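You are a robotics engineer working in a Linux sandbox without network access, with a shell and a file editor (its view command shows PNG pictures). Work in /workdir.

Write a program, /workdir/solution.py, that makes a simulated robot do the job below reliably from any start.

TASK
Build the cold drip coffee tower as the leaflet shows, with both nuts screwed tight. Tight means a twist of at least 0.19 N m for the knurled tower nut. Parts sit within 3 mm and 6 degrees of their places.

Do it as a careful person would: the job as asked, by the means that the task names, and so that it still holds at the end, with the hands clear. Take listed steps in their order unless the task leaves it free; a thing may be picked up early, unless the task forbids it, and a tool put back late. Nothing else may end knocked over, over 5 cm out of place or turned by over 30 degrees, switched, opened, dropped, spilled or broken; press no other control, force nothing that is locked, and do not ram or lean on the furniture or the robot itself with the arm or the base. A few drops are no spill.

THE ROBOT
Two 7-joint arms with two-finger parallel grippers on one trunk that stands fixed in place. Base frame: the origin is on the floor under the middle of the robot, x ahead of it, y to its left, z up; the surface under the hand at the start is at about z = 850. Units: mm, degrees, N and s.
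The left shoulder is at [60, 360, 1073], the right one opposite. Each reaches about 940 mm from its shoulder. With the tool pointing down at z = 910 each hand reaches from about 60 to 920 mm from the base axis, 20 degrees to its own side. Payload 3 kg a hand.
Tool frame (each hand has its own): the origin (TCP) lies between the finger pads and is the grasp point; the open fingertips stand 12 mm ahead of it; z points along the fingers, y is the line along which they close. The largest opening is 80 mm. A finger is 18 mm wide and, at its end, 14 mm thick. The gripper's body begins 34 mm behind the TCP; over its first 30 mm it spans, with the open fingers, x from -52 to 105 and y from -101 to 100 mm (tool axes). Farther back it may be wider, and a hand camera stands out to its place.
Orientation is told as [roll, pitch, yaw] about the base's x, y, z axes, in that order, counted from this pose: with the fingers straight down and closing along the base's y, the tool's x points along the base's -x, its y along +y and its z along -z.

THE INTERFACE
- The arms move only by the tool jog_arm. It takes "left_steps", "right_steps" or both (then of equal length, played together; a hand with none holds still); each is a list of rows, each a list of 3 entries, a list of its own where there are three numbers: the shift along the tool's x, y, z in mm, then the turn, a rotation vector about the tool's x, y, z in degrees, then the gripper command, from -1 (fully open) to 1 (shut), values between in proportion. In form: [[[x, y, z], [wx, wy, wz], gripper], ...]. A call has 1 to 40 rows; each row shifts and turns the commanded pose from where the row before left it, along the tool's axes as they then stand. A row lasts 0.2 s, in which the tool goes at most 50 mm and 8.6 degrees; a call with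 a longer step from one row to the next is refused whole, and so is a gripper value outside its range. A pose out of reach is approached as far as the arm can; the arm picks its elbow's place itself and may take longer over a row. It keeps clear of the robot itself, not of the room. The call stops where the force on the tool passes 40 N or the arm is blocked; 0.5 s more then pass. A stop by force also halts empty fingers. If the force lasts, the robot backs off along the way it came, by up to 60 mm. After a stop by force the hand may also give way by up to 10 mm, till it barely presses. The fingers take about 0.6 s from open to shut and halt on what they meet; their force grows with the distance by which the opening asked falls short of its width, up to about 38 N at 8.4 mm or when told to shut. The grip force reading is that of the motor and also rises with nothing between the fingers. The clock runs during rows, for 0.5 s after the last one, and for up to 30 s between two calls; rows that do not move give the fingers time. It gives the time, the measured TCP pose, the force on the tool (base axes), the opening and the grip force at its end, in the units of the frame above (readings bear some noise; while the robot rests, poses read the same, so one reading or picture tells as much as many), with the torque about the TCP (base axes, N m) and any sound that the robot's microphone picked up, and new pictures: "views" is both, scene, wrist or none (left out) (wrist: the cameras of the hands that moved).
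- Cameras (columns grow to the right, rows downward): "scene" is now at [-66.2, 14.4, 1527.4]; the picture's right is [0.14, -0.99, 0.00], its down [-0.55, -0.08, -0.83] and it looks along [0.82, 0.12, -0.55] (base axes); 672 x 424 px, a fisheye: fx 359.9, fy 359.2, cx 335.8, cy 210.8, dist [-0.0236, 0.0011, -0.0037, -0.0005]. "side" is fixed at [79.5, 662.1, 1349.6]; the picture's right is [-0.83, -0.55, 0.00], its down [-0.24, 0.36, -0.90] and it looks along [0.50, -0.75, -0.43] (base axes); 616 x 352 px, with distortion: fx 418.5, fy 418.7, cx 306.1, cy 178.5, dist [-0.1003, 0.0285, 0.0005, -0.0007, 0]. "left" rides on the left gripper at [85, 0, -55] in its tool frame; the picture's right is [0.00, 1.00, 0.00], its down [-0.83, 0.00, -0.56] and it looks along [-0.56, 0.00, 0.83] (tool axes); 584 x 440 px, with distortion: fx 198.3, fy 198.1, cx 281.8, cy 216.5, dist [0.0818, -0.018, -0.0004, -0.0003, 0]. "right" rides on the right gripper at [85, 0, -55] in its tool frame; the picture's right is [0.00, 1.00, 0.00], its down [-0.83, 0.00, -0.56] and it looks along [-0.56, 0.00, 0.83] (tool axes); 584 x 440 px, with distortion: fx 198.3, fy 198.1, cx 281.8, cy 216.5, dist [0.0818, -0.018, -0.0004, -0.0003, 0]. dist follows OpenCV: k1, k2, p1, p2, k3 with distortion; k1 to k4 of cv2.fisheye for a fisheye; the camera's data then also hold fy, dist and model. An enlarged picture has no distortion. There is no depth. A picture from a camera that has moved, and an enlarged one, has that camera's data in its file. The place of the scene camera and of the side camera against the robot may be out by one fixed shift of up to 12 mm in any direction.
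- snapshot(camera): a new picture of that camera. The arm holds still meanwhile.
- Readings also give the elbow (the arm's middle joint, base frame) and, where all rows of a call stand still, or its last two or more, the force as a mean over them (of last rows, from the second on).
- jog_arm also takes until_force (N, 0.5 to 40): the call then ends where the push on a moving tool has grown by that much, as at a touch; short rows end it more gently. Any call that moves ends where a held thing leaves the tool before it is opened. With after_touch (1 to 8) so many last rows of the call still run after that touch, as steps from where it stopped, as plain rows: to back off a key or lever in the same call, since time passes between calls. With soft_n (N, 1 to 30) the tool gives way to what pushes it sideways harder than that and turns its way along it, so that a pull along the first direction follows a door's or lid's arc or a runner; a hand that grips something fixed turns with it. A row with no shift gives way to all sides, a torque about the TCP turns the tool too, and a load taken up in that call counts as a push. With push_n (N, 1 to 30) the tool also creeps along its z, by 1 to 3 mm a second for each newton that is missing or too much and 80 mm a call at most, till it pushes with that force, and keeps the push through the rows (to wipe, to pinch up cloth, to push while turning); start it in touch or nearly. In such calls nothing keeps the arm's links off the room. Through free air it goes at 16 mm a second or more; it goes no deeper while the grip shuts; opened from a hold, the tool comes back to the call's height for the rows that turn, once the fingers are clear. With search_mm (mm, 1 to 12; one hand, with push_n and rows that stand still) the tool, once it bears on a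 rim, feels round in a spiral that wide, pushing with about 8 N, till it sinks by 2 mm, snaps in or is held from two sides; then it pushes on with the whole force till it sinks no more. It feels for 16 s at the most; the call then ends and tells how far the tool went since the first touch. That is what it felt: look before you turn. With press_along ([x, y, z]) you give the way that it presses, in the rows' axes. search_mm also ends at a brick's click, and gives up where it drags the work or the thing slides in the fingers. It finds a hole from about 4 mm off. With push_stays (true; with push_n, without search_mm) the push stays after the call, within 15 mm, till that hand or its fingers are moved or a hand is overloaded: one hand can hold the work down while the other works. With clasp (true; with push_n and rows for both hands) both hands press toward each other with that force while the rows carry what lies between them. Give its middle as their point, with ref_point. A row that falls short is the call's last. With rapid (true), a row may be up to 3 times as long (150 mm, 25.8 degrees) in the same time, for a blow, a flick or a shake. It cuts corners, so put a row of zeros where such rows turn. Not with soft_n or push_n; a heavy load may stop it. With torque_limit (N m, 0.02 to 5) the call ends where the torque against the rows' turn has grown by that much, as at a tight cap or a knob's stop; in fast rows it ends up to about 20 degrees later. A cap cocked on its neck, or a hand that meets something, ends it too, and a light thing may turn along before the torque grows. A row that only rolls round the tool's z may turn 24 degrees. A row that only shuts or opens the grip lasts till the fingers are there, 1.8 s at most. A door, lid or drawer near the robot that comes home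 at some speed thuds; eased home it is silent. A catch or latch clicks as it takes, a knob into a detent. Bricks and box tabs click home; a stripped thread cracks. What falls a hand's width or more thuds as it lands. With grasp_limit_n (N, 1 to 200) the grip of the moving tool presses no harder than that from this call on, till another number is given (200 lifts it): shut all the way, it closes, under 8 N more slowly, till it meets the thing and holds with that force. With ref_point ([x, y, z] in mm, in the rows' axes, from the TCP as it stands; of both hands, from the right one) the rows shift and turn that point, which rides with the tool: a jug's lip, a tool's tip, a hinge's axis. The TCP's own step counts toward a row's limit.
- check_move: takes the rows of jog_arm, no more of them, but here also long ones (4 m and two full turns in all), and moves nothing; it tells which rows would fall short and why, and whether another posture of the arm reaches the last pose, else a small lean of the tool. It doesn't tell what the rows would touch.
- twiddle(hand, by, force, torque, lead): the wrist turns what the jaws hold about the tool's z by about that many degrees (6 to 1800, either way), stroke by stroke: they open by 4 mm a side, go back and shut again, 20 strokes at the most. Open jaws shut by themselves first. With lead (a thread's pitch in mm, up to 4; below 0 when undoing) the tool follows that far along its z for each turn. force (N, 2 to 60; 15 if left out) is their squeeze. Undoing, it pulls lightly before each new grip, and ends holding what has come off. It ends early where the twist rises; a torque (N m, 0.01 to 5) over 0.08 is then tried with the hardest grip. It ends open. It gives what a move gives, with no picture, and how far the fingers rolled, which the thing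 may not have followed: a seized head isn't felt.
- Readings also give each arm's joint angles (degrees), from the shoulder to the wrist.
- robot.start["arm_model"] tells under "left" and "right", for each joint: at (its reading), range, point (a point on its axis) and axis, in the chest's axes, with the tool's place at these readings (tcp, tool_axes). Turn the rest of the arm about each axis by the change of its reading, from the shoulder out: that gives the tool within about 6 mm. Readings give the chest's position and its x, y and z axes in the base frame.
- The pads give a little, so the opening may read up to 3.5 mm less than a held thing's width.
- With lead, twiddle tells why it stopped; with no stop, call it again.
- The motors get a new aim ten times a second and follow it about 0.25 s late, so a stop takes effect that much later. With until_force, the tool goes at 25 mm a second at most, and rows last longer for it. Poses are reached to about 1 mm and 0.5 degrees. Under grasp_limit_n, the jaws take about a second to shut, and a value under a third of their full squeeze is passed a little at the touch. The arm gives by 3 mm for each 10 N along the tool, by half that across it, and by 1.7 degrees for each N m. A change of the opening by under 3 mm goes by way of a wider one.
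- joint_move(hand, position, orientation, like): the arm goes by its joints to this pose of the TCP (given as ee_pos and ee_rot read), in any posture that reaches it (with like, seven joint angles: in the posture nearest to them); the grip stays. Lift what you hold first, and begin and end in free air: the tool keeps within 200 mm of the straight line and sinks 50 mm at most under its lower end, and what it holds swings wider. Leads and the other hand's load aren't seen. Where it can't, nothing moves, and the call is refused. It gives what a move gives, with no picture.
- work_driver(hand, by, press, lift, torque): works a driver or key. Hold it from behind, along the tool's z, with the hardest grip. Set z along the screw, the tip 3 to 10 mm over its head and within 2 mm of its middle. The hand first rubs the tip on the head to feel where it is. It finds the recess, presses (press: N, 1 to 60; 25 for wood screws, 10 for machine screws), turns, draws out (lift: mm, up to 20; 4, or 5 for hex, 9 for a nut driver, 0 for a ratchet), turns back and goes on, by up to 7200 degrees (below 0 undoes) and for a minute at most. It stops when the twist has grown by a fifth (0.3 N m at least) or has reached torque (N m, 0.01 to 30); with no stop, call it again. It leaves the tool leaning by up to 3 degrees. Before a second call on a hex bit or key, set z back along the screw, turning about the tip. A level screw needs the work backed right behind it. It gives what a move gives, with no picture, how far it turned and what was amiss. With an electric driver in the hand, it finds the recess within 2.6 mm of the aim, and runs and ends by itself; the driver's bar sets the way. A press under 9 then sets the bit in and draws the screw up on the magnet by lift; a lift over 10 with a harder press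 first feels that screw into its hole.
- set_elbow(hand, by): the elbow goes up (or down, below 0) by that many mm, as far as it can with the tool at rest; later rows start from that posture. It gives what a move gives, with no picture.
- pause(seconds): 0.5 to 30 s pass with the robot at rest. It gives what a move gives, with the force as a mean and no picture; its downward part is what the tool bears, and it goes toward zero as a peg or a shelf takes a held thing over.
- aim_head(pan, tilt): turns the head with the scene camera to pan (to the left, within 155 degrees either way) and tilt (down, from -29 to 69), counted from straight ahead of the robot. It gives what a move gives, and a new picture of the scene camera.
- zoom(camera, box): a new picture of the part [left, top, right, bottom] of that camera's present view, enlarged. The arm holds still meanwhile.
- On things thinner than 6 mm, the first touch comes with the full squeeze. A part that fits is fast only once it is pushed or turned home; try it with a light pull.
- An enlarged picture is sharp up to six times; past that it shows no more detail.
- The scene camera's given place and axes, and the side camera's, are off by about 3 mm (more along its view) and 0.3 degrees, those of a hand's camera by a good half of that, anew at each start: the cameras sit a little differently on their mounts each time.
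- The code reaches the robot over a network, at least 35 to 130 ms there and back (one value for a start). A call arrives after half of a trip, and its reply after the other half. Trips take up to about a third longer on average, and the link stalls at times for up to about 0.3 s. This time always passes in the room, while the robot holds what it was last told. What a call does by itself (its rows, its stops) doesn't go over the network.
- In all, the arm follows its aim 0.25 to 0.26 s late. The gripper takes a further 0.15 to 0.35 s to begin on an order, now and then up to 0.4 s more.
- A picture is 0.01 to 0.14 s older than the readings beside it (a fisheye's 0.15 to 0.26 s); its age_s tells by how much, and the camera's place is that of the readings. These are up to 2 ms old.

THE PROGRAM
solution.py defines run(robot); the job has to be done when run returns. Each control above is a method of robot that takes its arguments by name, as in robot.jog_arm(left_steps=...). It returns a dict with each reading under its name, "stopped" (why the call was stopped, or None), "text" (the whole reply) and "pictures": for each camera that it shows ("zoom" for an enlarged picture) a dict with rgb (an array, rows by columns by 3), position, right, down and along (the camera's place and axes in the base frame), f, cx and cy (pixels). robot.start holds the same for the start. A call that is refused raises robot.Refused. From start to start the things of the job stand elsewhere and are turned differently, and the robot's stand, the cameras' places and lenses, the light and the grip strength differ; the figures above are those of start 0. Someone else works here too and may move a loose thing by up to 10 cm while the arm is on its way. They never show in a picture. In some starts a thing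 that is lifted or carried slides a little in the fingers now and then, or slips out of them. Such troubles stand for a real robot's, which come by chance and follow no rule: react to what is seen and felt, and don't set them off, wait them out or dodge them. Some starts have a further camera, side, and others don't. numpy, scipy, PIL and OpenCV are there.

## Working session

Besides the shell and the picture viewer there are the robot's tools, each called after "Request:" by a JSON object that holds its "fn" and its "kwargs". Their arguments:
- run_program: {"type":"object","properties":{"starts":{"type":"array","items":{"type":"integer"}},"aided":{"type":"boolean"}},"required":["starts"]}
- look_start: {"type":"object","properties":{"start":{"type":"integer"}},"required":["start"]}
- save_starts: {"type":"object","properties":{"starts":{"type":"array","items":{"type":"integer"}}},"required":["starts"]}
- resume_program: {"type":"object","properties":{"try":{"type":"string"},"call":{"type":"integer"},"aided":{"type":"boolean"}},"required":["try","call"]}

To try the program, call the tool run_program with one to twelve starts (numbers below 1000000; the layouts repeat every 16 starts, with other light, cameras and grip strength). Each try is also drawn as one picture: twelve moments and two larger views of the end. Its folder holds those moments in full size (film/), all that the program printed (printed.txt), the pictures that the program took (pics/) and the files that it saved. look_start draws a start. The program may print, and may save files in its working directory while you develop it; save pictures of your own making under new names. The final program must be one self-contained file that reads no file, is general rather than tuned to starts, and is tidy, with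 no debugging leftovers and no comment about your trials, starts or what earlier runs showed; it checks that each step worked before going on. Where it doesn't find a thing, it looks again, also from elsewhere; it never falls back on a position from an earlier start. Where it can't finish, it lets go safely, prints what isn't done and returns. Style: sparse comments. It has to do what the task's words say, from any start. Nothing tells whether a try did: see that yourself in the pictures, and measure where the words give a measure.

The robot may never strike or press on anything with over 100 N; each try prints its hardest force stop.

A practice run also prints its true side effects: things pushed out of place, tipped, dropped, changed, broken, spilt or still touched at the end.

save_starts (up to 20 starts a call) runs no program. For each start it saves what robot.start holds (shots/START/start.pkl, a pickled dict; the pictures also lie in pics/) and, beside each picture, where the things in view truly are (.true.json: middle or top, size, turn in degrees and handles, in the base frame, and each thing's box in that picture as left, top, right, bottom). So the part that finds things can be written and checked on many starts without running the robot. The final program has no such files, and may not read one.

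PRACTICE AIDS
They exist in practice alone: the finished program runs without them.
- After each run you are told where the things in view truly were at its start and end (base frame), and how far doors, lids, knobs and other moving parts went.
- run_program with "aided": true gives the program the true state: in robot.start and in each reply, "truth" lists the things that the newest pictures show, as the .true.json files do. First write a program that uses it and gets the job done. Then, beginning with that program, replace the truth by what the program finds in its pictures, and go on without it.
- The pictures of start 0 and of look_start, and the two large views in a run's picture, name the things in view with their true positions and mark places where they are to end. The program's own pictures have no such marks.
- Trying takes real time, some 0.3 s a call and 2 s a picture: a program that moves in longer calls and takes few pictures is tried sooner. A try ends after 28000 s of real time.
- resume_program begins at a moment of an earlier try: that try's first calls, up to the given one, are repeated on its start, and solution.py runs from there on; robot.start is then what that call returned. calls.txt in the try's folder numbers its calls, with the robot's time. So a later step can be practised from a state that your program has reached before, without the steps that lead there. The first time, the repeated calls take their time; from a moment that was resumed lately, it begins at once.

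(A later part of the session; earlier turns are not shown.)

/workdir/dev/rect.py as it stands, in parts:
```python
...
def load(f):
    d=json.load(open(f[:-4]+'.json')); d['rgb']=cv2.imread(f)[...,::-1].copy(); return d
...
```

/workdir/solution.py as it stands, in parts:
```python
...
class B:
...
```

```bash
mkdir -p /workdir/src; cd /workdir; cat > src/10_geometry.py <<'EOF'
"""Builds the cold drip coffee tower. Units: mm, degrees, N. Poses are 4x4 matrices in the base frame."""
import itertools

import cv2
import numpy as np
from scipy.spatial.transform import Rotation

X, Y, Z = np.eye(3)


class Trouble(Exception):
    """A step did not work out."""


# ---------------------------------------------------------------- geometry

def unit(v):
    v = np.asarray(v, float)
    return v / np.maximum(np.linalg.norm(v, axis=-1, keepdims=True), 1e-12)


def norm(v):
    return np.linalg.norm(v, axis=-1)


def pose(p=(0, 0, 0), rot=None):
    T = np.eye(4)
    T[:3, 3] = p
    if rot is not None:
        T[:3, :3] = rot
    return T


def shift(x=0.0, y=0.0, z=0.0):
    return pose((x, y, z))


def turn(rotvec):
    return pose(rot=cv2.Rodrigues(np.radians(np.asarray(rotvec, float)))[0])


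def rotvec(T):
    return Rotation.from_matrix(T[..., :3, :3]).as_rotvec(degrees=True)


def inv(T):
    return np.linalg.inv(T)


def apply(T, points):
    return np.asarray(points, float) @ T[:3, :3].T + T[:3, 3]


def blend(A, B, s):
    T = turn(s * rotvec(B @ inv(A))) @ A
    T[:3, 3] = (1 - s) * A[:3, 3] + s * B[:3, 3]
    return T


def wrap(angle, period=360):
    return (angle + period / 2) % period - period / 2


def heading(v):
    return np.degrees(np.arctan2(v[..., 1], v[..., 0]))


def lean(T):
    return np.degrees(np.arccos(np.clip(T[..., 2, 2], -1, 1)))


def circle(n):
    a = np.arange(n) * 2 * np.pi / n
    return np.stack([np.cos(a), np.sin(a), 0 * a], -1)


def corners(lo, hi):
    return np.array(list(itertools.product(*zip(lo, hi))), float)


DOWN = pose(rot=np.diag([-1.0, 1.0, -1.0]))


EOF
cat > src/20_chain.py <<'EOF'
# ---------------------------------------------------------------- the arm's shape and kinematics

HAND_BODY = np.array([
    [[-21, -102, -118], [21, 102, -34]], [[-29, -45, -115], [29, 45, -75]], [[-53, -17, -85], [-20, 17, -45]],
    [[74, -14, -89], [112, 14, -51]], [[20, -7, -102], [85, 7, -68]], [[-26, -92, -157], [26, 92, -113]]], float)


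def hand_boxes(width):
    """Boxes (low and high corner, tool frame) of the hand; the first two are the pads."""
    boxes = []
    for half, y0, y1, z0, z1 in ((9, 0, 14.5, -6, 12), (10, 9, 21, -16, -6), (10.5, 11, 26.5, -34, -16)):
        y0, y1 = y0 + width / 2, y1 + width / 2
        boxes += [[[-half, y0, z0], [half, y1, z1]], [[-half, -y1, z0], [half, -y0, z1]]]
    return np.concatenate([boxes, HAND_BODY])


def hand_gap(tools, boxes, balls):
    """Least distance from the hand, at each tool pose, to the balls (x, y, z, radius)."""
    gaps = np.full(len(tools), 99.0)
    mid, half = boxes.mean(1).astype('f'), (np.ptp(boxes, axis=1) / 2).astype('f')
    for i, T in enumerate(tools):
        p = ((balls[:, :3] - T[:3, 3]) @ T[:3, :3]).astype('f')
        near = (np.abs(p - (30, 0, -140)) < np.add((120, 135, 190), balls[:, 3:])).all(1)
        if near.any():
            p, radius = p[near], balls[near, 3]
            d = np.abs(p[:, None] - mid) - half
            d = (norm(np.maximum(d, 0)) + np.minimum(d.max(-1), 0)).min(1)
            wrist = np.hypot(np.maximum(norm(p[:, :2]) - 45, 0), np.maximum(np.abs(p[:, 2] + 201) - 89, 0))
            gaps[i] = min(99, (np.minimum(d, wrist) - radius).min())
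    return gaps


def segment_gap(a, b, points):
    """Distances (segments by points) from the segments a-b to the points."""
    ab = b - a
    rel = points[None] - a[:, None]
    s = np.clip(np.einsum('nmk,nk->nm', rel, ab) / (ab * ab).sum(1)[:, None], 0, 1)
    return norm(rel - s[..., None] * ab[:, None])


class Chain:
    """Kinematics of one arm, for many postures at once."""

    def __init__(self, start, side):
        model, chest = start['arm_model'][side], pose(start['chest position'], np.transpose(start['chest axes']))
        self.at = np.array(model['at'])
        self.low, self.high = np.transpose(model['range'])
        self.points = apply(chest, model['point'])
        self.axes = unit(model['axis']) @ chest[:3, :3].T
        self.tool = chest @ pose(model['tcp'], Rotation.from_matrix(np.transpose(model['tool_axes'])).as_matrix())
        self.inward = 1 if side == 'right' else -1

    def forward(self, q):
        rot, origin = np.tile(np.eye(3), (len(q), 1, 1)), np.zeros((len(q), 3))
        points, axes = [], []
        for point, axis, angle in zip(self.points, self.axes, np.radians(q - self.at).T[..., None, None]):
            points.append(rot @ point + origin)
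            axes.append(rot @ axis)
            K = np.cross(np.eye(3), axis)
            rot = rot @ (np.eye(3) + np.sin(angle) * K + (1 - np.cos(angle)) * (K @ K))
            origin = points[-1] - rot @ point
        T = np.tile(np.eye(4), (len(q), 1, 1))
        T[:, :3, :3], T[:, :3, 3] = rot, origin
        return T @ self.tool, np.stack(points, 1), np.stack(axes, 1)

    def solve(self, q, goals, rounds=12):
        """The postures that least joint motion leads to from q, and whether they reach the goals."""
        q, miss = np.array(q, float), np.zeros(len(q))
        todo = np.arange(len(q))
        for _ in range(rounds):
            T, points, axes = self.forward(q[todo])
            spin = np.radians(rotvec(goals[todo, :3, :3] @ T[:, :3, :3].transpose(0, 2, 1)))
            error = np.hstack([(goals[todo, :3, 3] - T[:, :3, 3]) / 400, spin])
            J = np.concatenate([np.cross(axes, T[:, None, :3, 3] - points) / 400, axes], 2)
            step = (J @ np.linalg.solve(J.transpose(0, 2, 1) @ J + 1e-3 * np.eye(6), error[..., None]))[..., 0]
            q[todo] += np.degrees(step / np.maximum(1, np.abs(step).max(1, keepdims=True) / 0.5))
            miss[todo] = norm(error)
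            todo = todo[miss[todo] > 1e-3]
            if not len(todo):
                break
        return q, miss < 3e-3

    def slack(self, q):
        """Degrees left before a joint's end or a stretched elbow."""
        return np.minimum(np.minimum(q - self.low, self.high - q).min(-1), 2 * (q[..., 3] - 36))

    def postures(self, goals, swings=(0, 45, 85, -40)):
        """Postures with the elbow at several heights: the index of the goal that each reaches, and its joints."""
        index = np.repeat(np.arange(len(goals)), len(swings))
        swing = np.tile(swings, len(goals))
        wrists = goals[index, :3, 3] - 207 * goals[index, :3, 2] - self.points[0]
        q = np.tile([0.0, 15, 0, 95, 0, 75, 0], (len(index), 1))
        q[:, 0] = self.inward * heading(wrists)
        q += swing[:, None] * np.array([-0.7, 0, 1, 0, -0.4, 0, 0]) + np.abs(swing)[:, None] * np.eye(7)[1] * 0.3
        T, _, axes = self.forward(q)
        roll = heading(np.einsum('nki,nk->ni', T[:, :3, :3], goals[index, :3, 0]))
        q[:, 6] += roll * np.sign((axes[:, 6] * T[:, :3, 2]).sum(1))
        q, reached = self.solve(q, goals[index], 25)
        middle = (self.low + self.high) / 2
        q = middle + wrap(q - middle)
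        good = reached & (self.slack(q) > 8)
        return index[good], q[good]

    def links(self, q):
        """The arm above the hand as capsules (ends and radius)."""
        _, points, axes = self.forward(q)
        shoulder, elbow, wrist = points[:, 1], points[:, 3], points[:, 5]
        fore = axes[:, 4] * np.sign((axes[:, 4] * (wrist - elbow)).sum(1, keepdims=True))
        side = axes[:, 5] * self.inward
        return [(shoulder, elbow, 72), (elbow - 55 * axes[:, 3], elbow + 55 * axes[:, 3], 62),
                (wrist - 384 * fore, wrist - 225 * fore, 58), (wrist - 220 * fore + 45 * side, wrist + 80 * side, 50),
                (wrist - 12 * side, wrist + 85 * side, 57)]

    def arm_gap(self, q, balls, floor):
        gap = np.full(len(q), 99.0)
        for a, b, radius in self.links(q)[1:]:
            gap = np.minimum(gap, np.minimum(a[:, 2], b[:, 2]) - radius - floor)
            ends = np.vstack([a, b])
            reach = radius + 40 + balls[:, 3:]
            near = balls[((balls[:, :3] > ends.min(0) - reach) & (balls[:, :3] < ends.max(0) + reach)).all(1)]
            for i in range(0, len(q) if len(near) else 0, 200):
                d = segment_gap(a[i:i + 200], b[i:i + 200], near[:, :3]) - near[:, 3] - radius
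                gap[i:i + 200] = np.minimum(gap[i:i + 200], d.min(1))
        return gap


EOF
cat > dev/collect.py <<'EOF'
import pickle, time
def tool_of(r,h): return pose(r[h+'_ee_pos'],Rotation.from_euler('xyz',r[h+'_ee_rot'],degrees=True).as_matrix())@DOWN
def cam_of(p): return pose(p['position'],np.transpose([p['right'],p['down'],p['along']]))
def run(robot):
    S={'r':robot.start}; st=robot.start; log=[]
    ch={h:Chain(st,h) for h in('left','right')}
    mount={h:inv(tool_of(st,h))@cam_of(st['pictures'][h]) for h in ch}
    truth={}
    def note(r):
        for t in r.get('truth',[]): truth[(t['name'],tuple(t['centre']))]=t
    note(st)
    def err(h,T):
        M=tool_of(S['r'],h); return np.round(M[:3,3]-T[:3,3],1).tolist(),np.round(rotvec(M@inv(T)),2).tolist()
    def jog(h,T,step=40,rest=0,**kw):
        A=tool_of(S['r'],h); n=max(1,int(np.ceil(max(norm(T[:3,3]-A[:3,3])/step,norm(rotvec(inv(A)@T))/8))))
        P=[blend(A,T,s) for s in np.linspace(0,1,n+1)]+[T]*rest
        S['r']=robot.jog_arm(**{h+'_steps':[[(inv(a)@b)[:3,3].tolist(),rotvec(inv(a)@b).tolist(),-1] for a,b in zip(P,P[1:])]},**kw)
        out.append(('jog',n,rest,err(h,T),S['r']['stopped']))
    def swing(h,T):
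        i,q=ch[h].postures(T[None],(0,30,60))
        if not len(i): out.append('noik'); return False
        t=S['r']['t']; q0=np.array(S['r'][h+'_joint angles'])
        try: S['r']=robot.joint_move(hand=h,position=T[:3,3].tolist(),orientation=Rotation.from_matrix((T@DOWN)[:3,:3]).as_euler('xyz',degrees=True).tolist(),like=q[0].tolist())
        except robot.Refused as e: out.append(str(e)); return False
        out.append(('swing',err(h,T),S['r']['stopped'],round(S['r']['t']-t,1),int(np.abs(q[0]-q0).max()),np.round(S['r'][h+'_joint angles']-q[0]).tolist()))
        return True
    def zoom(h,P,tag):
        L=st['pictures'][h]; c=apply(inv(tool_of(S['r'],h)@mount[h]),P)
        xy=c[:,:2]/np.maximum(c[:,2:],1); xy/=np.maximum(1,norm(xy)[:,None]/1.7); r2=(xy**2).sum(1)[:,None]
        uv=xy*(1+L['dist'][0]*r2+L['dist'][1]*r2**2)*L['f']+[L['cx'],L['cy']]
        H,W=L['rgb'].shape[:2]
        lo=np.clip(uv.min(0),0,[W,H]); hi=np.clip(uv.max(0),0,[W,H])
        if (hi-lo).min()<10: return
        z=robot.zoom(camera=h,box=np.r_[lo,hi].tolist()); note(z); z=dict(z['pictures']['zoom'])
        z['rgb']=cv2.imencode('.png',z['rgb'])[1]; log.append(dict(tag=tag,hand=h,tool=tool_of(S['r'],h),pic=z,box=np.r_[lo,hi],q=S['r'][h+'_joint angles']))
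    out=[]
    base=[t for t in st['truth'] if t['name']=='tower base'][0]; B=np.array(base['centre']); B[2]=870
    for h,s in(('left',1),('right',-1)):
        T=tool_of(S['r'],h); T[2,3]=1240; jog(h,T); swing(h,shift(440,s*400,1250)@DOWN)
    for h,s in(('left',1),('right',-1)):
        for k,(x,y,p) in enumerate(((440,400,0),(440,80,0),(690,250,32))):
            swing(h,shift(x,s*y,1250 if k<2 else 1200)@turn([0,p,0])@DOWN) or swing(h,shift(x-100,s*y,1200)@turn([0,p,0])@DOWN)
            for x0,x1 in((260,600),(590,1020)):
                for y0 in(-560,-280,0,280):
                    if abs(y0+140-s*y)<560: zoom(h,corners((x0,y0-5,850),(x1,y0+285,850)),f'survey{k}')
        for k,(yaw,az,el) in enumerate(((0,180,70),(-s*80,180-s*80,70),(-s*160,180,60),(s*50,180-s*50,55),(0,180,45),(-s*150,180-s*140,75))):
            d=apply(turn([0,0,az])@turn([0,-el,0]),X); eye=B+d*400/d[2]**.7
            R=turn([0,0,yaw])@DOWN; a=apply(R,unit([-.35,0,1])); w=np.cross(a,-d)
            R=turn(unit(w)*np.degrees(np.arccos(a@-d)))@R
            T=pose(eye)@R@shift(-85,0,55)
            if T[2,3]<1140: T[2,3]=1140
            if swing(h,T):
                zoom(h,B+corners((-95,-95,-10),(95,95,10)),f'base{k}')
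                zoom(h,corners((500,-100,850),(1000,400,900)),f'wide{k}')
                if k in(0,1):
                    zoom(h,apply(T,corners((-10,-60,-8),(10,60,14))),'fingers')
        T=shift(560,s*150,1200)@DOWN; swing(h,T)
        for i in range(3):
            T=shift(3,-2*s,-15)@T; jog(h,T,rest=i); jog(h,T); jog(h,T)
        swing(h,shift(440,s*400,1250)@DOWN)
    pickle.dump(dict(log=log,truth=list(truth.values()),out=out,mount=mount),open('log.pkl','wb'))
EOF
cat src/10*.py src/20*.py dev/collect.py > solution.py
cat > /tmp/a.py <<'EOF'
exec(open('/workdir/solution.py').read())
st=pickle.load(open('shots/0/start.pkl','rb'))
ims=[]
for cam in('scene','side'):
  pic=st['pictures'][cam]; im=cv2.resize(pic['rgb'],None,fx=1.5,fy=1.5)
  K=np.array([[pic['f'],0,pic['cx']],[0,pic['fy'],pic['cy']],[0,0,1]])
  for h in('left','right'):
    c=Chain(st,h)
    for a,b,r in c.links(np.array([st[h+'_joint angles']]))[1:]:
        S=unit(np.random.randn(600,3))*r; Xc=apply(inv(cam_of(pic)),np.vstack([a+S,b+S]))
        if (Xc[:,2]<50).any() or (cam=='side' and (np.abs(Xc[:,:2]/Xc[:,2:])>1.2).any()): continue
        uv=(cv2.fisheye.projectPoints if cam=='scene' else cv2.projectPoints)(Xc[None],np.zeros(3),np.zeros(3),K,np.array(pic['dist'],float))[0].reshape(-1,2)
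        cv2.polylines(im,[cv2.convexHull((uv*1.5).astype(np.int32))],True,(255,0,0))
    t=time.time(); G=np.array([shift(600,0,1000)@turn([0,0,y])@DOWN@turn([0,p,0]) for y in range(0,360,15) for p in range(-90,91,15)]); i,q=c.postures(G); print(len(G),len(set(i)),len(i),time.time()-t)
  ims.append(im[:400])
cv2.imwrite('pics/s.png',np.hstack(ims)[...,::-1])
EOF
python3 /tmp/a.py
```

```text
312 224 769 0.08131289482116699
312 224 769 0.0797276496887207
312 224 769 0.08116459846496582
312 224 769 0.08060407638549805
```

View /workdir/pics/s.png

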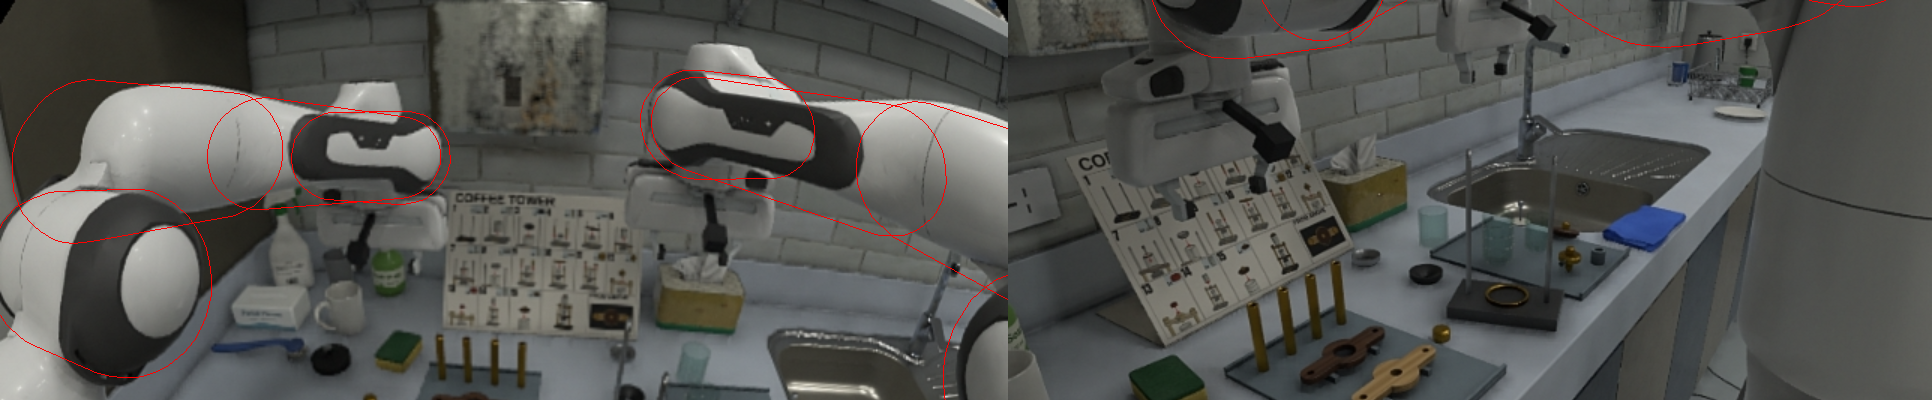

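Request:
{"fn": "run_program", "kwargs": {"starts": [0], "aided": true}}

```text
start 0: the program ran to its end; ended at 92 s after 112 calls; force stops 0; side effects: none; picture: runs/007_start0/film.png
truly, at the start (base frame, mm): tower base middle [513.0, -92.0, 979.0], turned 20.0 degrees; glass carafe middle [765.0, -240.0, 886.0], turned 10.0 degrees; carafe funnel middle [687.0, -112.0, 858.0], turned -34.0 degrees; brass column middle [695.0, 240.0, 908.0], turned -90.0 degrees; brass column middle [695.0, 190.0, 908.0], turned -90.0 degrees; brass column middle [695.0, 140.0, 908.0], turned -90.0 degrees; brass column middle [695.0, 90.0, 908.0], turned -90.0 degrees; dark shelf middle [615.0, 165.0, 873.0], turned -90.0 degrees; pale shelf middle [525.0, 165.0, 873.0], turned -90.0 degrees; grounds glass middle [574.0, -308.0, 894.0], turned -14.0 degrees; filter disc middle [682.0, -437.0, 874.0], turned -88.0 degrees; drip spreader middle [820.0, -105.0, 858.0], turned -83.0 degrees; drip valve middle [485.0, -253.0, 882.0], turned -180.0 degrees; tank bung middle [465.0, 235.0, 864.0], turned 109.0 degrees; water tank middle [610.0, -224.0, 904.0], turned -45.0 degrees; tank lid middle [566.0, -413.0, 870.0], turned -123.0 degrees
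truly, at the end (base frame, mm): tower base middle [513.0, -92.0, 979.0], turned 20.0 degrees; glass carafe middle [765.0, -240.0, 886.0], turned 10.0 degrees; carafe funnel middle [687.0, -112.0, 858.0], turned -34.0 degrees; brass column middle [695.0, 240.0, 908.0], turned -90.0 degrees; brass column middle [695.0, 190.0, 908.0], turned -90.0 degrees; brass column middle [695.0, 140.0, 908.0], turned -90.0 degrees; brass column middle [695.0, 90.0, 908.0], turned -90.0 degrees; dark shelf middle [615.0, 165.0, 873.0], turned -90.0 degrees; pale shelf middle [525.0, 165.0, 873.0], turned -90.0 degrees; grounds glass middle [574.0, -308.0, 894.0], turned -14.0 degrees; filter disc middle [682.0, -437.0, 874.0], turned -88.0 degrees; drip spreader middle [820.0, -105.0, 858.0], turned -83.0 degrees; drip valve middle [485.0, -253.0, 882.0], turned -180.0 degrees; tank bung middle [465.0, 235.0, 864.0], turned 109.0 degrees; water tank middle [610.0, -224.0, 904.0], turned -45.0 degrees; tank lid middle [566.0, -413.0, 870.0], turned -123.0 degrees
```

```bash
cd /workdir; ls -la runs/007*/; python3 -c "
import pickle,glob
d=pickle.load(open(glob.glob('runs/007*/log.pkl')[0],'rb'))
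for o in d['out']: print(o)
print([(l['tag'],int(l['pic']['f'])) for l in d['log']])"
```

```text
total 21268
drwxr-xr-x 4 agent agent     4096 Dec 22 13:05 .
drwxr-xr-x 9 agent agent     4096 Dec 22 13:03 ..
-rw-r--r-- 1 agent agent     1877 Jan  1  1970 calls.txt
drwxr-xr-x 2 agent agent     4096 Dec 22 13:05 film
-rw-r--r-- 1 agent agent  1525085 Jan  1  1970 film.png
-rw-r--r-- 1 agent agent 20216426 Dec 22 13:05 log.pkl
drwxr-xr-x 2 agent agent     4096 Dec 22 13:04 pics
-rw-r--r-- 1 agent agent        0 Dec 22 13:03 printed.txt
-rw-r--r-- 1 agent agent    12242 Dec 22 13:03 solution.py
('jog', 3, 0, ([0.0, 1.1, 0.6], [0.0, 0.0, 0.0]), None)
('swing', ([0.1, 0.5, 0.0], [0.0, -0.1, 0.0]), None, 1.9, 33, [0.0, -0.0, -0.0, 0.0, -0.0, -0.0, 0.0])
('jog', 1, 0, ([0.0, -0.3, -0.1], [0.0, 0.0, 0.0]), None)
('swing', ([1.1, 0.8, 0.0], [-0.1, 0.3, 0.1]), None, 2.5, 33, [0.0, 0.0, -0.0, -0.0, -0.0, 0.0, 0.0])
('swing', ([0.0, 0.3, 0.2], [0.0, 0.0, 0.0]), None, 0.8, 0, [0.0, 0.0, -0.0, 0.0, -0.0, 0.0, 0.0])
('swing', ([-0.3, -0.4, 0.3], [0.1, 0.0, 0.0]), None, 3.0, 42, [-1.0, 0.0, 1.0, -0.0, 0.0, 0.0, -0.0])
noik
('swing', ([-0.5, 0.5, 0.8], [-0.09, -0.1, -0.25]), None, 3.1, 40, [2.0, -0.0, -2.0, 0.0, 1.0, 0.0, -1.0])
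('swing', ([-0.3, -0.0, -0.5], [0.3, 0.21, 0.1]), None, 2.7, 38, [-3.0, 0.0, 3.0, -0.0, -0.0, 0.0, 0.0])
('swing', ([-0.2, -0.5, -0.2], [0.17, 0.23, 0.1]), None, 3.3, 87, [-3.0, 0.0, 4.0, -0.0, -0.0, 0.0, 0.0])
('swing', ([0.1, -0.7, -0.2], [0.26, -0.09, 0.05]), None, 2.5, 51, [-8.0, 0.0, 8.0, -0.0, 1.0, -1.0, -1.0])
('swing', ([-0.3, -0.1, -0.0], [-0.29, 0.05, 0.24]), None, 3.3, 96, [-0.0, -0.0, 0.0, 0.0, 1.0, 0.0, -0.0])
('swing', ([-0.5, 0.1, 0.2], [-0.0, 0.21, 0.1]), None, 2.8, 71, [-3.0, 0.0, 2.0, -0.0, 1.0, -0.0, -1.0])
('swing', ([-0.2, 0.4, -0.0], [-0.19, -0.13, 0.13]), None, 5.6, 187, [1.0, -0.0, -1.0, 0.0, 0.0, -0.0, -0.0])
('swing', ([-0.3, 0.2, 0.0], [-0.0, -0.2, -0.2]), None, 4.3, 127, [12.0, -0.0, -11.0, 0.0, -1.0, -0.0, 0.0])
('jog', 1, 0, ([0.1, 0.2, -0.1], [-0.1, 0.3, 0.4]), None)
('jog', 1, 0, ([0.1, -0.1, -0.5], [-0.0, -0.2, -0.2]), None)
('jog', 1, 0, ([0.1, 0.0, -0.3], [-0.0, -0.2, -0.2]), None)
('jog', 1, 1, ([-0.6, -0.5, 1.0], [-0.0, 0.3, 0.3]), None)
('jog', 1, 0, ([0.8, 0.1, -0.4], [-0.0, -0.1, -0.1]), None)
('jog', 1, 0, ([-0.2, -0.1, -0.4], [0.0, 0.0, -0.1]), None)
('jog', 1, 2, ([-0.4, -0.1, 1.4], [0.0, 0.0, -0.1]), None)
('jog', 1, 0, ([0.5, 0.9, -0.3], [0.0, 0.0, -0.1]), None)
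('jog', 1, 0, ([-0.3, 0.1, 0.4], [0.0, 0.0, 0.5]), None)
('swing', ([-0.4, 0.0, 0.2], [-0.2, -0.2, -0.0]), None, 2.0, 40, [0.0, -0.0, -0.0, 0.0, 0.0, -0.0, 0.0])
('swing', ([-0.3, 0.2, 0.4], [-0.1, 0.2, 0.1]), None, 1.6, 0, [0.0, 0.0, -0.0, -0.0, -0.0, 0.0, 0.0])
('swing', ([-0.3, 0.3, 0.1], [-0.2, 0.2, 0.0]), None, 2.8, 42, [-2.0, 0.0, 2.0, -0.0, 0.0, 0.0, -0.0])
noik
('swing', ([-0.2, 0.1, 0.4], [0.17, -0.0, -0.21]), None, 3.1, 39, [1.0, -0.0, -1.0, 0.0, 0.0, 0.0, -0.0])
('swing', ([-0.1, -0.2, -0.2], [-0.2, 0.21, 0.1]), None, 3.0, 46, [-2.0, 0.0, 2.0, -0.0, 0.0, 0.0, -0.0])
('swing', ([-0.6, -0.1, 0.1], [-0.13, -0.08, -0.0]), None, 3.4, 88, [1.0, -0.0, -1.0, 0.0, -0.0, 0.0, 0.0])
('swing', ([-0.1, 0.3, 0.3], [-0.08, -0.31, 0.04]), None, 2.7, 52, [-2.0, -0.0, 2.0, 0.0, 1.0, -1.0, -1.0])
('swing', ([-0.0, -0.0, 0.2], [0.08, 0.06, -0.08]), None, 3.5, 94, [-0.0, -0.0, 0.0, 0.0, 0.0, 0.0, 0.0])
('swing', ([-0.0, 0.3, -0.3], [-0.0, -0.09, -0.1]), None, 3.4, 80, [-1.0, -0.0, 1.0, 0.0, 1.0, -0.0, -0.0])
('swing', ([-0.3, 0.1, -0.1], [0.1, -0.08, -0.14]), None, 5.5, 190, [4.0, -0.0, -4.0, 0.0, -1.0, -0.0, 1.0])
('swing', ([0.1, 0.2, -0.5], [0.2, -0.0, -0.1]), None, 4.5, 142, [-0.0, -0.0, 0.0, 0.0, 0.0, -0.0, -0.0])
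('jog', 1, 0, ([-1.3, -0.5, 1.8], [-0.3, 0.0, 0.0]), None)
('jog', 1, 0, ([1.1, 0.0, -0.6], [0.2, 0.0, 0.0]), None)
('jog', 1, 0, ([0.2, -0.4, -0.7], [0.2, 0.0, 0.0]), None)
('jog', 1, 1, ([-0.7, 1.4, 0.4], [-0.3, 0.0, 0.0]), None)
('jog', 1, 0, ([0.4, -0.7, -0.5], [-0.3, 0.0, 0.0]), None)
('jog', 1, 0, ([0.5, 0.1, -0.5], [0.2, 0.0, 0.0]), None)
('jog', 1, 2, ([-0.1, -0.2, 0.5], [0.2, 0.0, 0.0]), None)
('jog', 1, 0, ([-0.2, 0.7, -0.4], [0.2, 0.0, 0.0]), None)
('jog', 1, 0, ([-0.2, -0.2, -0.5], [-0.3, 0.0, 0.0]), None)
('swing', ([-0.4, -0.2, 0.1], [0.1, -0.2, 0.1]), None, 1.6, 29, [0.0, -0.0, -0.0, 0.0, -0.0, -0.0, -0.0])
[('survey0', 487), ('survey0', 477), ('survey0', 479), ('survey0', 746), ('survey0', 843), ('survey0', 857), ('survey1', 485), ('survey1', 476), ('survey1', 479), ('survey1', 478), ('survey1', 738), ('survey1', 846), ('survey1', 857), ('survey1', 837), ('survey2', 546), ('survey2', 554), ('survey2', 547), ('survey2', 467), ('survey2', 469), ('survey2', 466), ('base0', 917), ('wide0', 436), ('fingers', 392), ('base1', 790), ('wide1', 416), ('fingers', 391), ('base2', 787), ('wide2', 357), ('base3', 694), ('wide3', 338), ('base4', 1237), ('wide4', 544), ('base5', 644), ('wide5', 269), ('survey0', 477), ('survey0', 475), ('survey0', 483), ('survey0', 855), ('survey0', 840), ('survey0', 705), ('survey1', 477), ('survey1', 477), ('survey1', 474), ('survey1', 482), ('survey1', 838), ('survey1', 856), ('survey1', 842), ('survey1', 725), ('survey2', 547), ('survey2', 552), ('survey2', 542), ('survey2', 463), ('survey2', 468), ('survey2', 464), ('base0', 912), ('wide0', 430), ('fingers', 387), ('base1', 791), ('wide1', 455), ('fingers', 389), ('base2', 787), ('wide2', 369), ('base3', 692), ('wide3', 359), ('base4', 1228), ('wide4', 539), ('base5', 641), ('wide5',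 344)]
```

```bash
cd /workdir; mkdir -p data; cp runs/007_start0/log.pkl data/c0.pkl; cat > dev/ba.py <<'EOF'
exec(open('/workdir/src/10_geometry.py').read())
import pickle,sys
from scipy.optimize import least_squares
def cam_of(p): return pose(p['position'],Rotation.from_matrix(np.transpose([p['right'],p['down'],p['along']])).as_matrix())
def ba(d,h):
    V=[l for l in d['log'] if l['hand']==h and l['tag']!='fingers']
    sift=cv2.SIFT_create(1500,contrastThreshold=.02,enable_precise_upscale=True); F=[]
    for l in V:
        g=cv2.cvtColor(cv2.imdecode(l['pic']['rgb'],1),cv2.COLOR_RGB2GRAY); k,de=sift.detectAndCompute(g,None); p=l['pic']
        uv=np.array([x.pt for x in k]).reshape(-1,2); F.append((np.c_[(uv-[p['cx'],p['cy']])/p['f'],np.ones(len(uv))],de,cam_of(p),p['f']))
    M=[]
    for i,j in itertools.combinations(range(len(V)),2):
        if norm(F[i][2][:3,3]-F[j][2][:3,3])<30 or min(len(F[i][0]),len(F[j][0]))<5: continue
        for a,b in cv2.BFMatcher().knnMatch(F[i][1],F[j][1],k=2):
            if a.distance<.7*b.distance: M.append((i,j,F[i][0][a.queryIdx],F[j][0][a.trainIdx]))
    I,J,A,B=map(np.array,zip(*M)); C=np.array([f[2] for f in F]); fs=np.array([f[3] for f in F])
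    def res(x):
        D=turn(x[3:6]); D[:3,3]=x[:3]; c=C@D
        def ray(I,A):
            A=A.copy()
            if len(x)>6: A[:,:2]=A[:,:2]*(1+x[6]/100)+x[7:9]/fs[I,None]
            return unit(np.einsum('nij,nj->ni',c[I,:3,:3],A))
        a,b=ray(I,A),ray(J,B); t=unit(c[I,:3,3]-c[J,:3,3])
        return (np.cross(a,b)*t).sum(1)/np.sqrt(norm(np.cross(a,t))**2+norm(np.cross(b,t))**2)*600
    ok=np.abs(res(np.zeros(6)))<12; I,J,A,B=I[ok],J[ok],A[ok],B[ok]
    for n in(9,6):
        r=least_squares(res,np.zeros(n),loss='soft_l1'); r=least_squares(res,r.x,loss='cauchy',f_scale=.4)
        print(h,ok.sum(),'med px before %.2f after %.2f'%(np.median(np.abs(res(np.zeros(6)))),np.median(np.abs(r.fun))),np.round(r.x,2),np.round(np.sqrt(np.diag(np.linalg.inv(r.jac.T@r.jac)))*.3,2))
    D=turn(r.x[3:6]); D[:3,3]=r.x[:3]; print('  mount',np.round((d['mount'][h]@D)[:3,3],2),np.round(d['mount'][h][:3,3],2))
    return r.x
if __name__=='__main__':
    d=pickle.load(open(sys.argv[1],'rb'))
    for h in('left','right'):
        ba(d,h); print(np.round(np.std([np.r_[(inv(l['tool'])@cam_of(l['pic']))[:3,3],rotvec(inv(d['mount'][h])@inv(l['tool'])@cam_of(l['pic']))] for l in d['log'] if l['hand']==h],0),2))
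EOF
python3 dev/ba.py data/c0.pkl
cat > /tmp/a.py <<'EOF'
exec(open('/workdir/dev/ba.py').read().split('def ba')[0])
d=pickle.load(open('data/c0.pkl','rb')); o=[]
xs=np.arange(1050,250,-1.25); ys=np.arange(580,-580,-1.25); G=np.stack(np.broadcast_arrays(xs[:,None],ys[None],850.),-1)
for h,tag in(('left','survey0'),('right','survey0'),('right','survey1'),('right','survey2')):
    im=np.zeros(G.shape,np.uint8)
    for l in d['log']:
        if l['hand']==h and l['tag']==tag:
            p=l['pic']; c=apply(inv(cam_of(p)),G); uv=(c[...,:2]/c[...,2:]*p['f']+[p['cx'],p['cy']]).astype('f')
            cv2.remap(cv2.imdecode(p['rgb'],1),uv,None,cv2.INTER_LINEAR,im,cv2.BORDER_TRANSPARENT)
    o.append(im)
cv2.imwrite('pics/s.png',np.clip(np.vstack([np.hstack(o[:2]),np.hstack(o[2:])])[...,::-1]*1.4,0,255).astype('B'))
EOF
python3 /tmp/a.py
```

```text
left 2593 med px before 1.42 after 0.26 [ 0.57  0.71  1.52 -0.14  0.15 -0.05 -0.53  0.72  0.51] [0.05 0.1  0.21 0.01 0.01 0.01 0.05 0.05 0.07]
left 2593 med px before 1.42 after 0.31 [ 1.41  0.96  3.29 -0.2   0.15 -0.03] [0.07 0.08 0.06 0.01 0.01 0.01]
  mount [ 82.56   1.1  -53.21] [ 85.2  -0.3 -55.4]
[0.27 0.5  0.26 0.09 0.1  0.07]
right 2629 med px before 1.05 after 0.38 [ 0.12  1.7  -4.57  0.14 -0.19  0.13 -0.53  0.17  0.68] [0.08 0.1  0.29 0.01 0.01 0.01 0.06 0.06 0.06]
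right 2629 med px before 1.05 after 0.42 [ 0.49  2.37 -1.96  0.13 -0.21  0.11] [0.07 0.1  0.12 0.01 0.01 0.01]
  mount [ 8.414e+01 -1.000e-02 -5.715e+01] [ 85.   -0.5 -54.2]
[0.31 0.36 0.23 0.07 0.11 0.06]
```

View /workdir/pics/s.png

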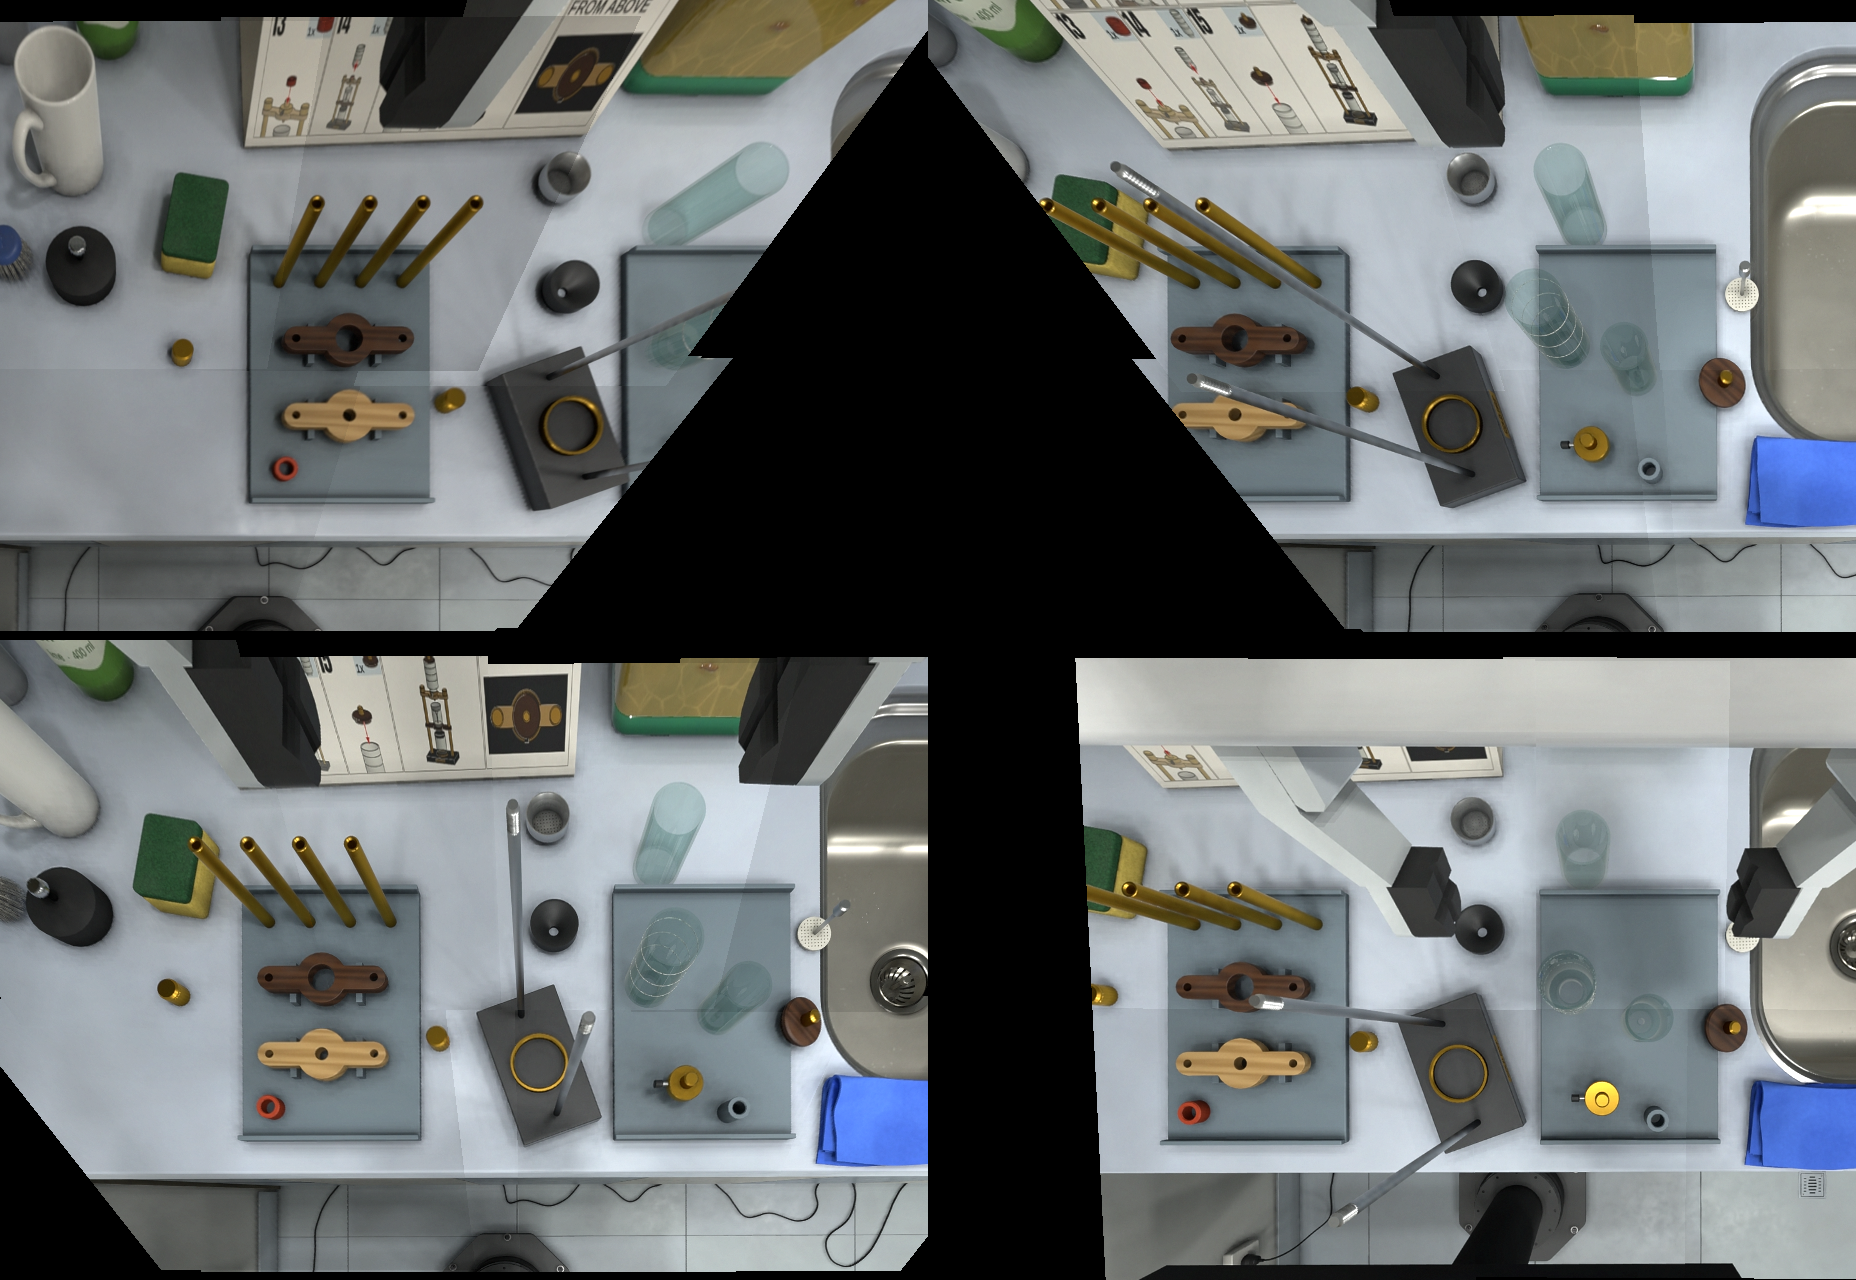

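```bash
cd /workdir; python3 - <<'EOF'
s=open('dev/collect.py').read()
s=s.replace("""np.round(S['r'][h+'_joint angles']-q[0]).tolist()))
""","""np.round(S['r'][h+'_joint angles']-q[0]).tolist()))
        e=[]
        for k in range(4): S['r']=robot.pause(seconds=.5); e.append(err(h,T)[0])
        out.append(e+[err(h,T)[1]])
""")
s=s.replace("""err(h,T),S['r']['stopped']))
    def swing""","""err(h,T),S['r']['stopped']))
        e=[]
        for k in range(4): S['r']=robot.pause(seconds=.5); e.append(err(h,T)[0])
        out.append(e+[err(h,T)[1]])
    def swing""")
s=s.replace("jog(h,T,rest=i); jog(h,T); jog(h,T)","jog(h,T,step=(15,5,2)[i]); jog(h,T)")
open('dev/collect.py','w').write(s)
EOF
cat src/10*.py src/20*.py dev/collect.py > solution.py
```

```text
(no output)
```

Request:
{"fn": "run_program", "kwargs": {"starts": [0], "aided": true}}

```text
start 0: the program ran to its end; ended at 262 s after 258 calls; force stops 0; side effects: none; picture: runs/008_start0/film.png
truly, at the start (base frame, mm): tower base middle [513.0, -92.0, 979.0], turned 20.0 degrees; glass carafe middle [765.0, -240.0, 886.0], turned 10.0 degrees; carafe funnel middle [687.0, -112.0, 858.0], turned -34.0 degrees; brass column middle [695.0, 240.0, 908.0], turned -90.0 degrees; brass column middle [695.0, 190.0, 908.0], turned -90.0 degrees; brass column middle [695.0, 140.0, 908.0], turned -90.0 degrees; brass column middle [695.0, 90.0, 908.0], turned -90.0 degrees; dark shelf middle [615.0, 165.0, 873.0], turned -90.0 degrees; pale shelf middle [525.0, 165.0, 873.0], turned -90.0 degrees; grounds glass middle [574.0, -308.0, 894.0], turned -14.0 degrees; filter disc middle [682.0, -437.0, 874.0], turned -88.0 degrees; drip spreader middle [820.0, -105.0, 858.0],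 turned -83.0 degrees; drip valve middle [485.0, -253.0, 882.0], turned -180.0 degrees; tank bung middle [465.0, 235.0, 864.0], turned 109.0 degrees; water tank middle [610.0, -224.0, 904.0], turned -45.0 degrees; tank lid middle [566.0, -413.0, 870.0], turned -123.0 degrees
truly, at the end (base frame, mm): tower base middle [513.0, -92.0, 979.0], turned 20.0 degrees; glass carafe middle [765.0, -240.0, 886.0], turned 10.0 degrees; carafe funnel middle [687.0, -112.0, 858.0], turned -34.0 degrees; brass column middle [695.0, 240.0, 908.0], turned -90.0 degrees; brass column middle [695.0, 190.0, 908.0], turned -90.0 degrees; brass column middle [695.0, 140.0, 908.0], turned -90.0 degrees; brass column middle [695.0, 90.0, 908.0], turned -90.0 degrees; dark shelf middle [615.0, 165.0, 873.0], turned -90.0 degrees; pale shelf middle [525.0, 165.0, 873.0], turned -90.0 degrees; grounds glass middle [574.0, -308.0, 894.0], turned -14.0 degrees; filter disc middle [682.0, -437.0, 874.0], turned -88.0 degrees; drip spreader middle [820.0, -105.0, 858.0], turned -83.0 degrees; drip valve middle [485.0, -253.0, 882.0], turned -180.0 degrees; tank bung middle [465.0, 235.0, 864.0], turned 109.0 degrees; water tank middle [610.0, -224.0, 904.0], turned -45.0 degrees; tank lid middle [566.0, -413.0, 870.0], turned -123.0 degrees
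```

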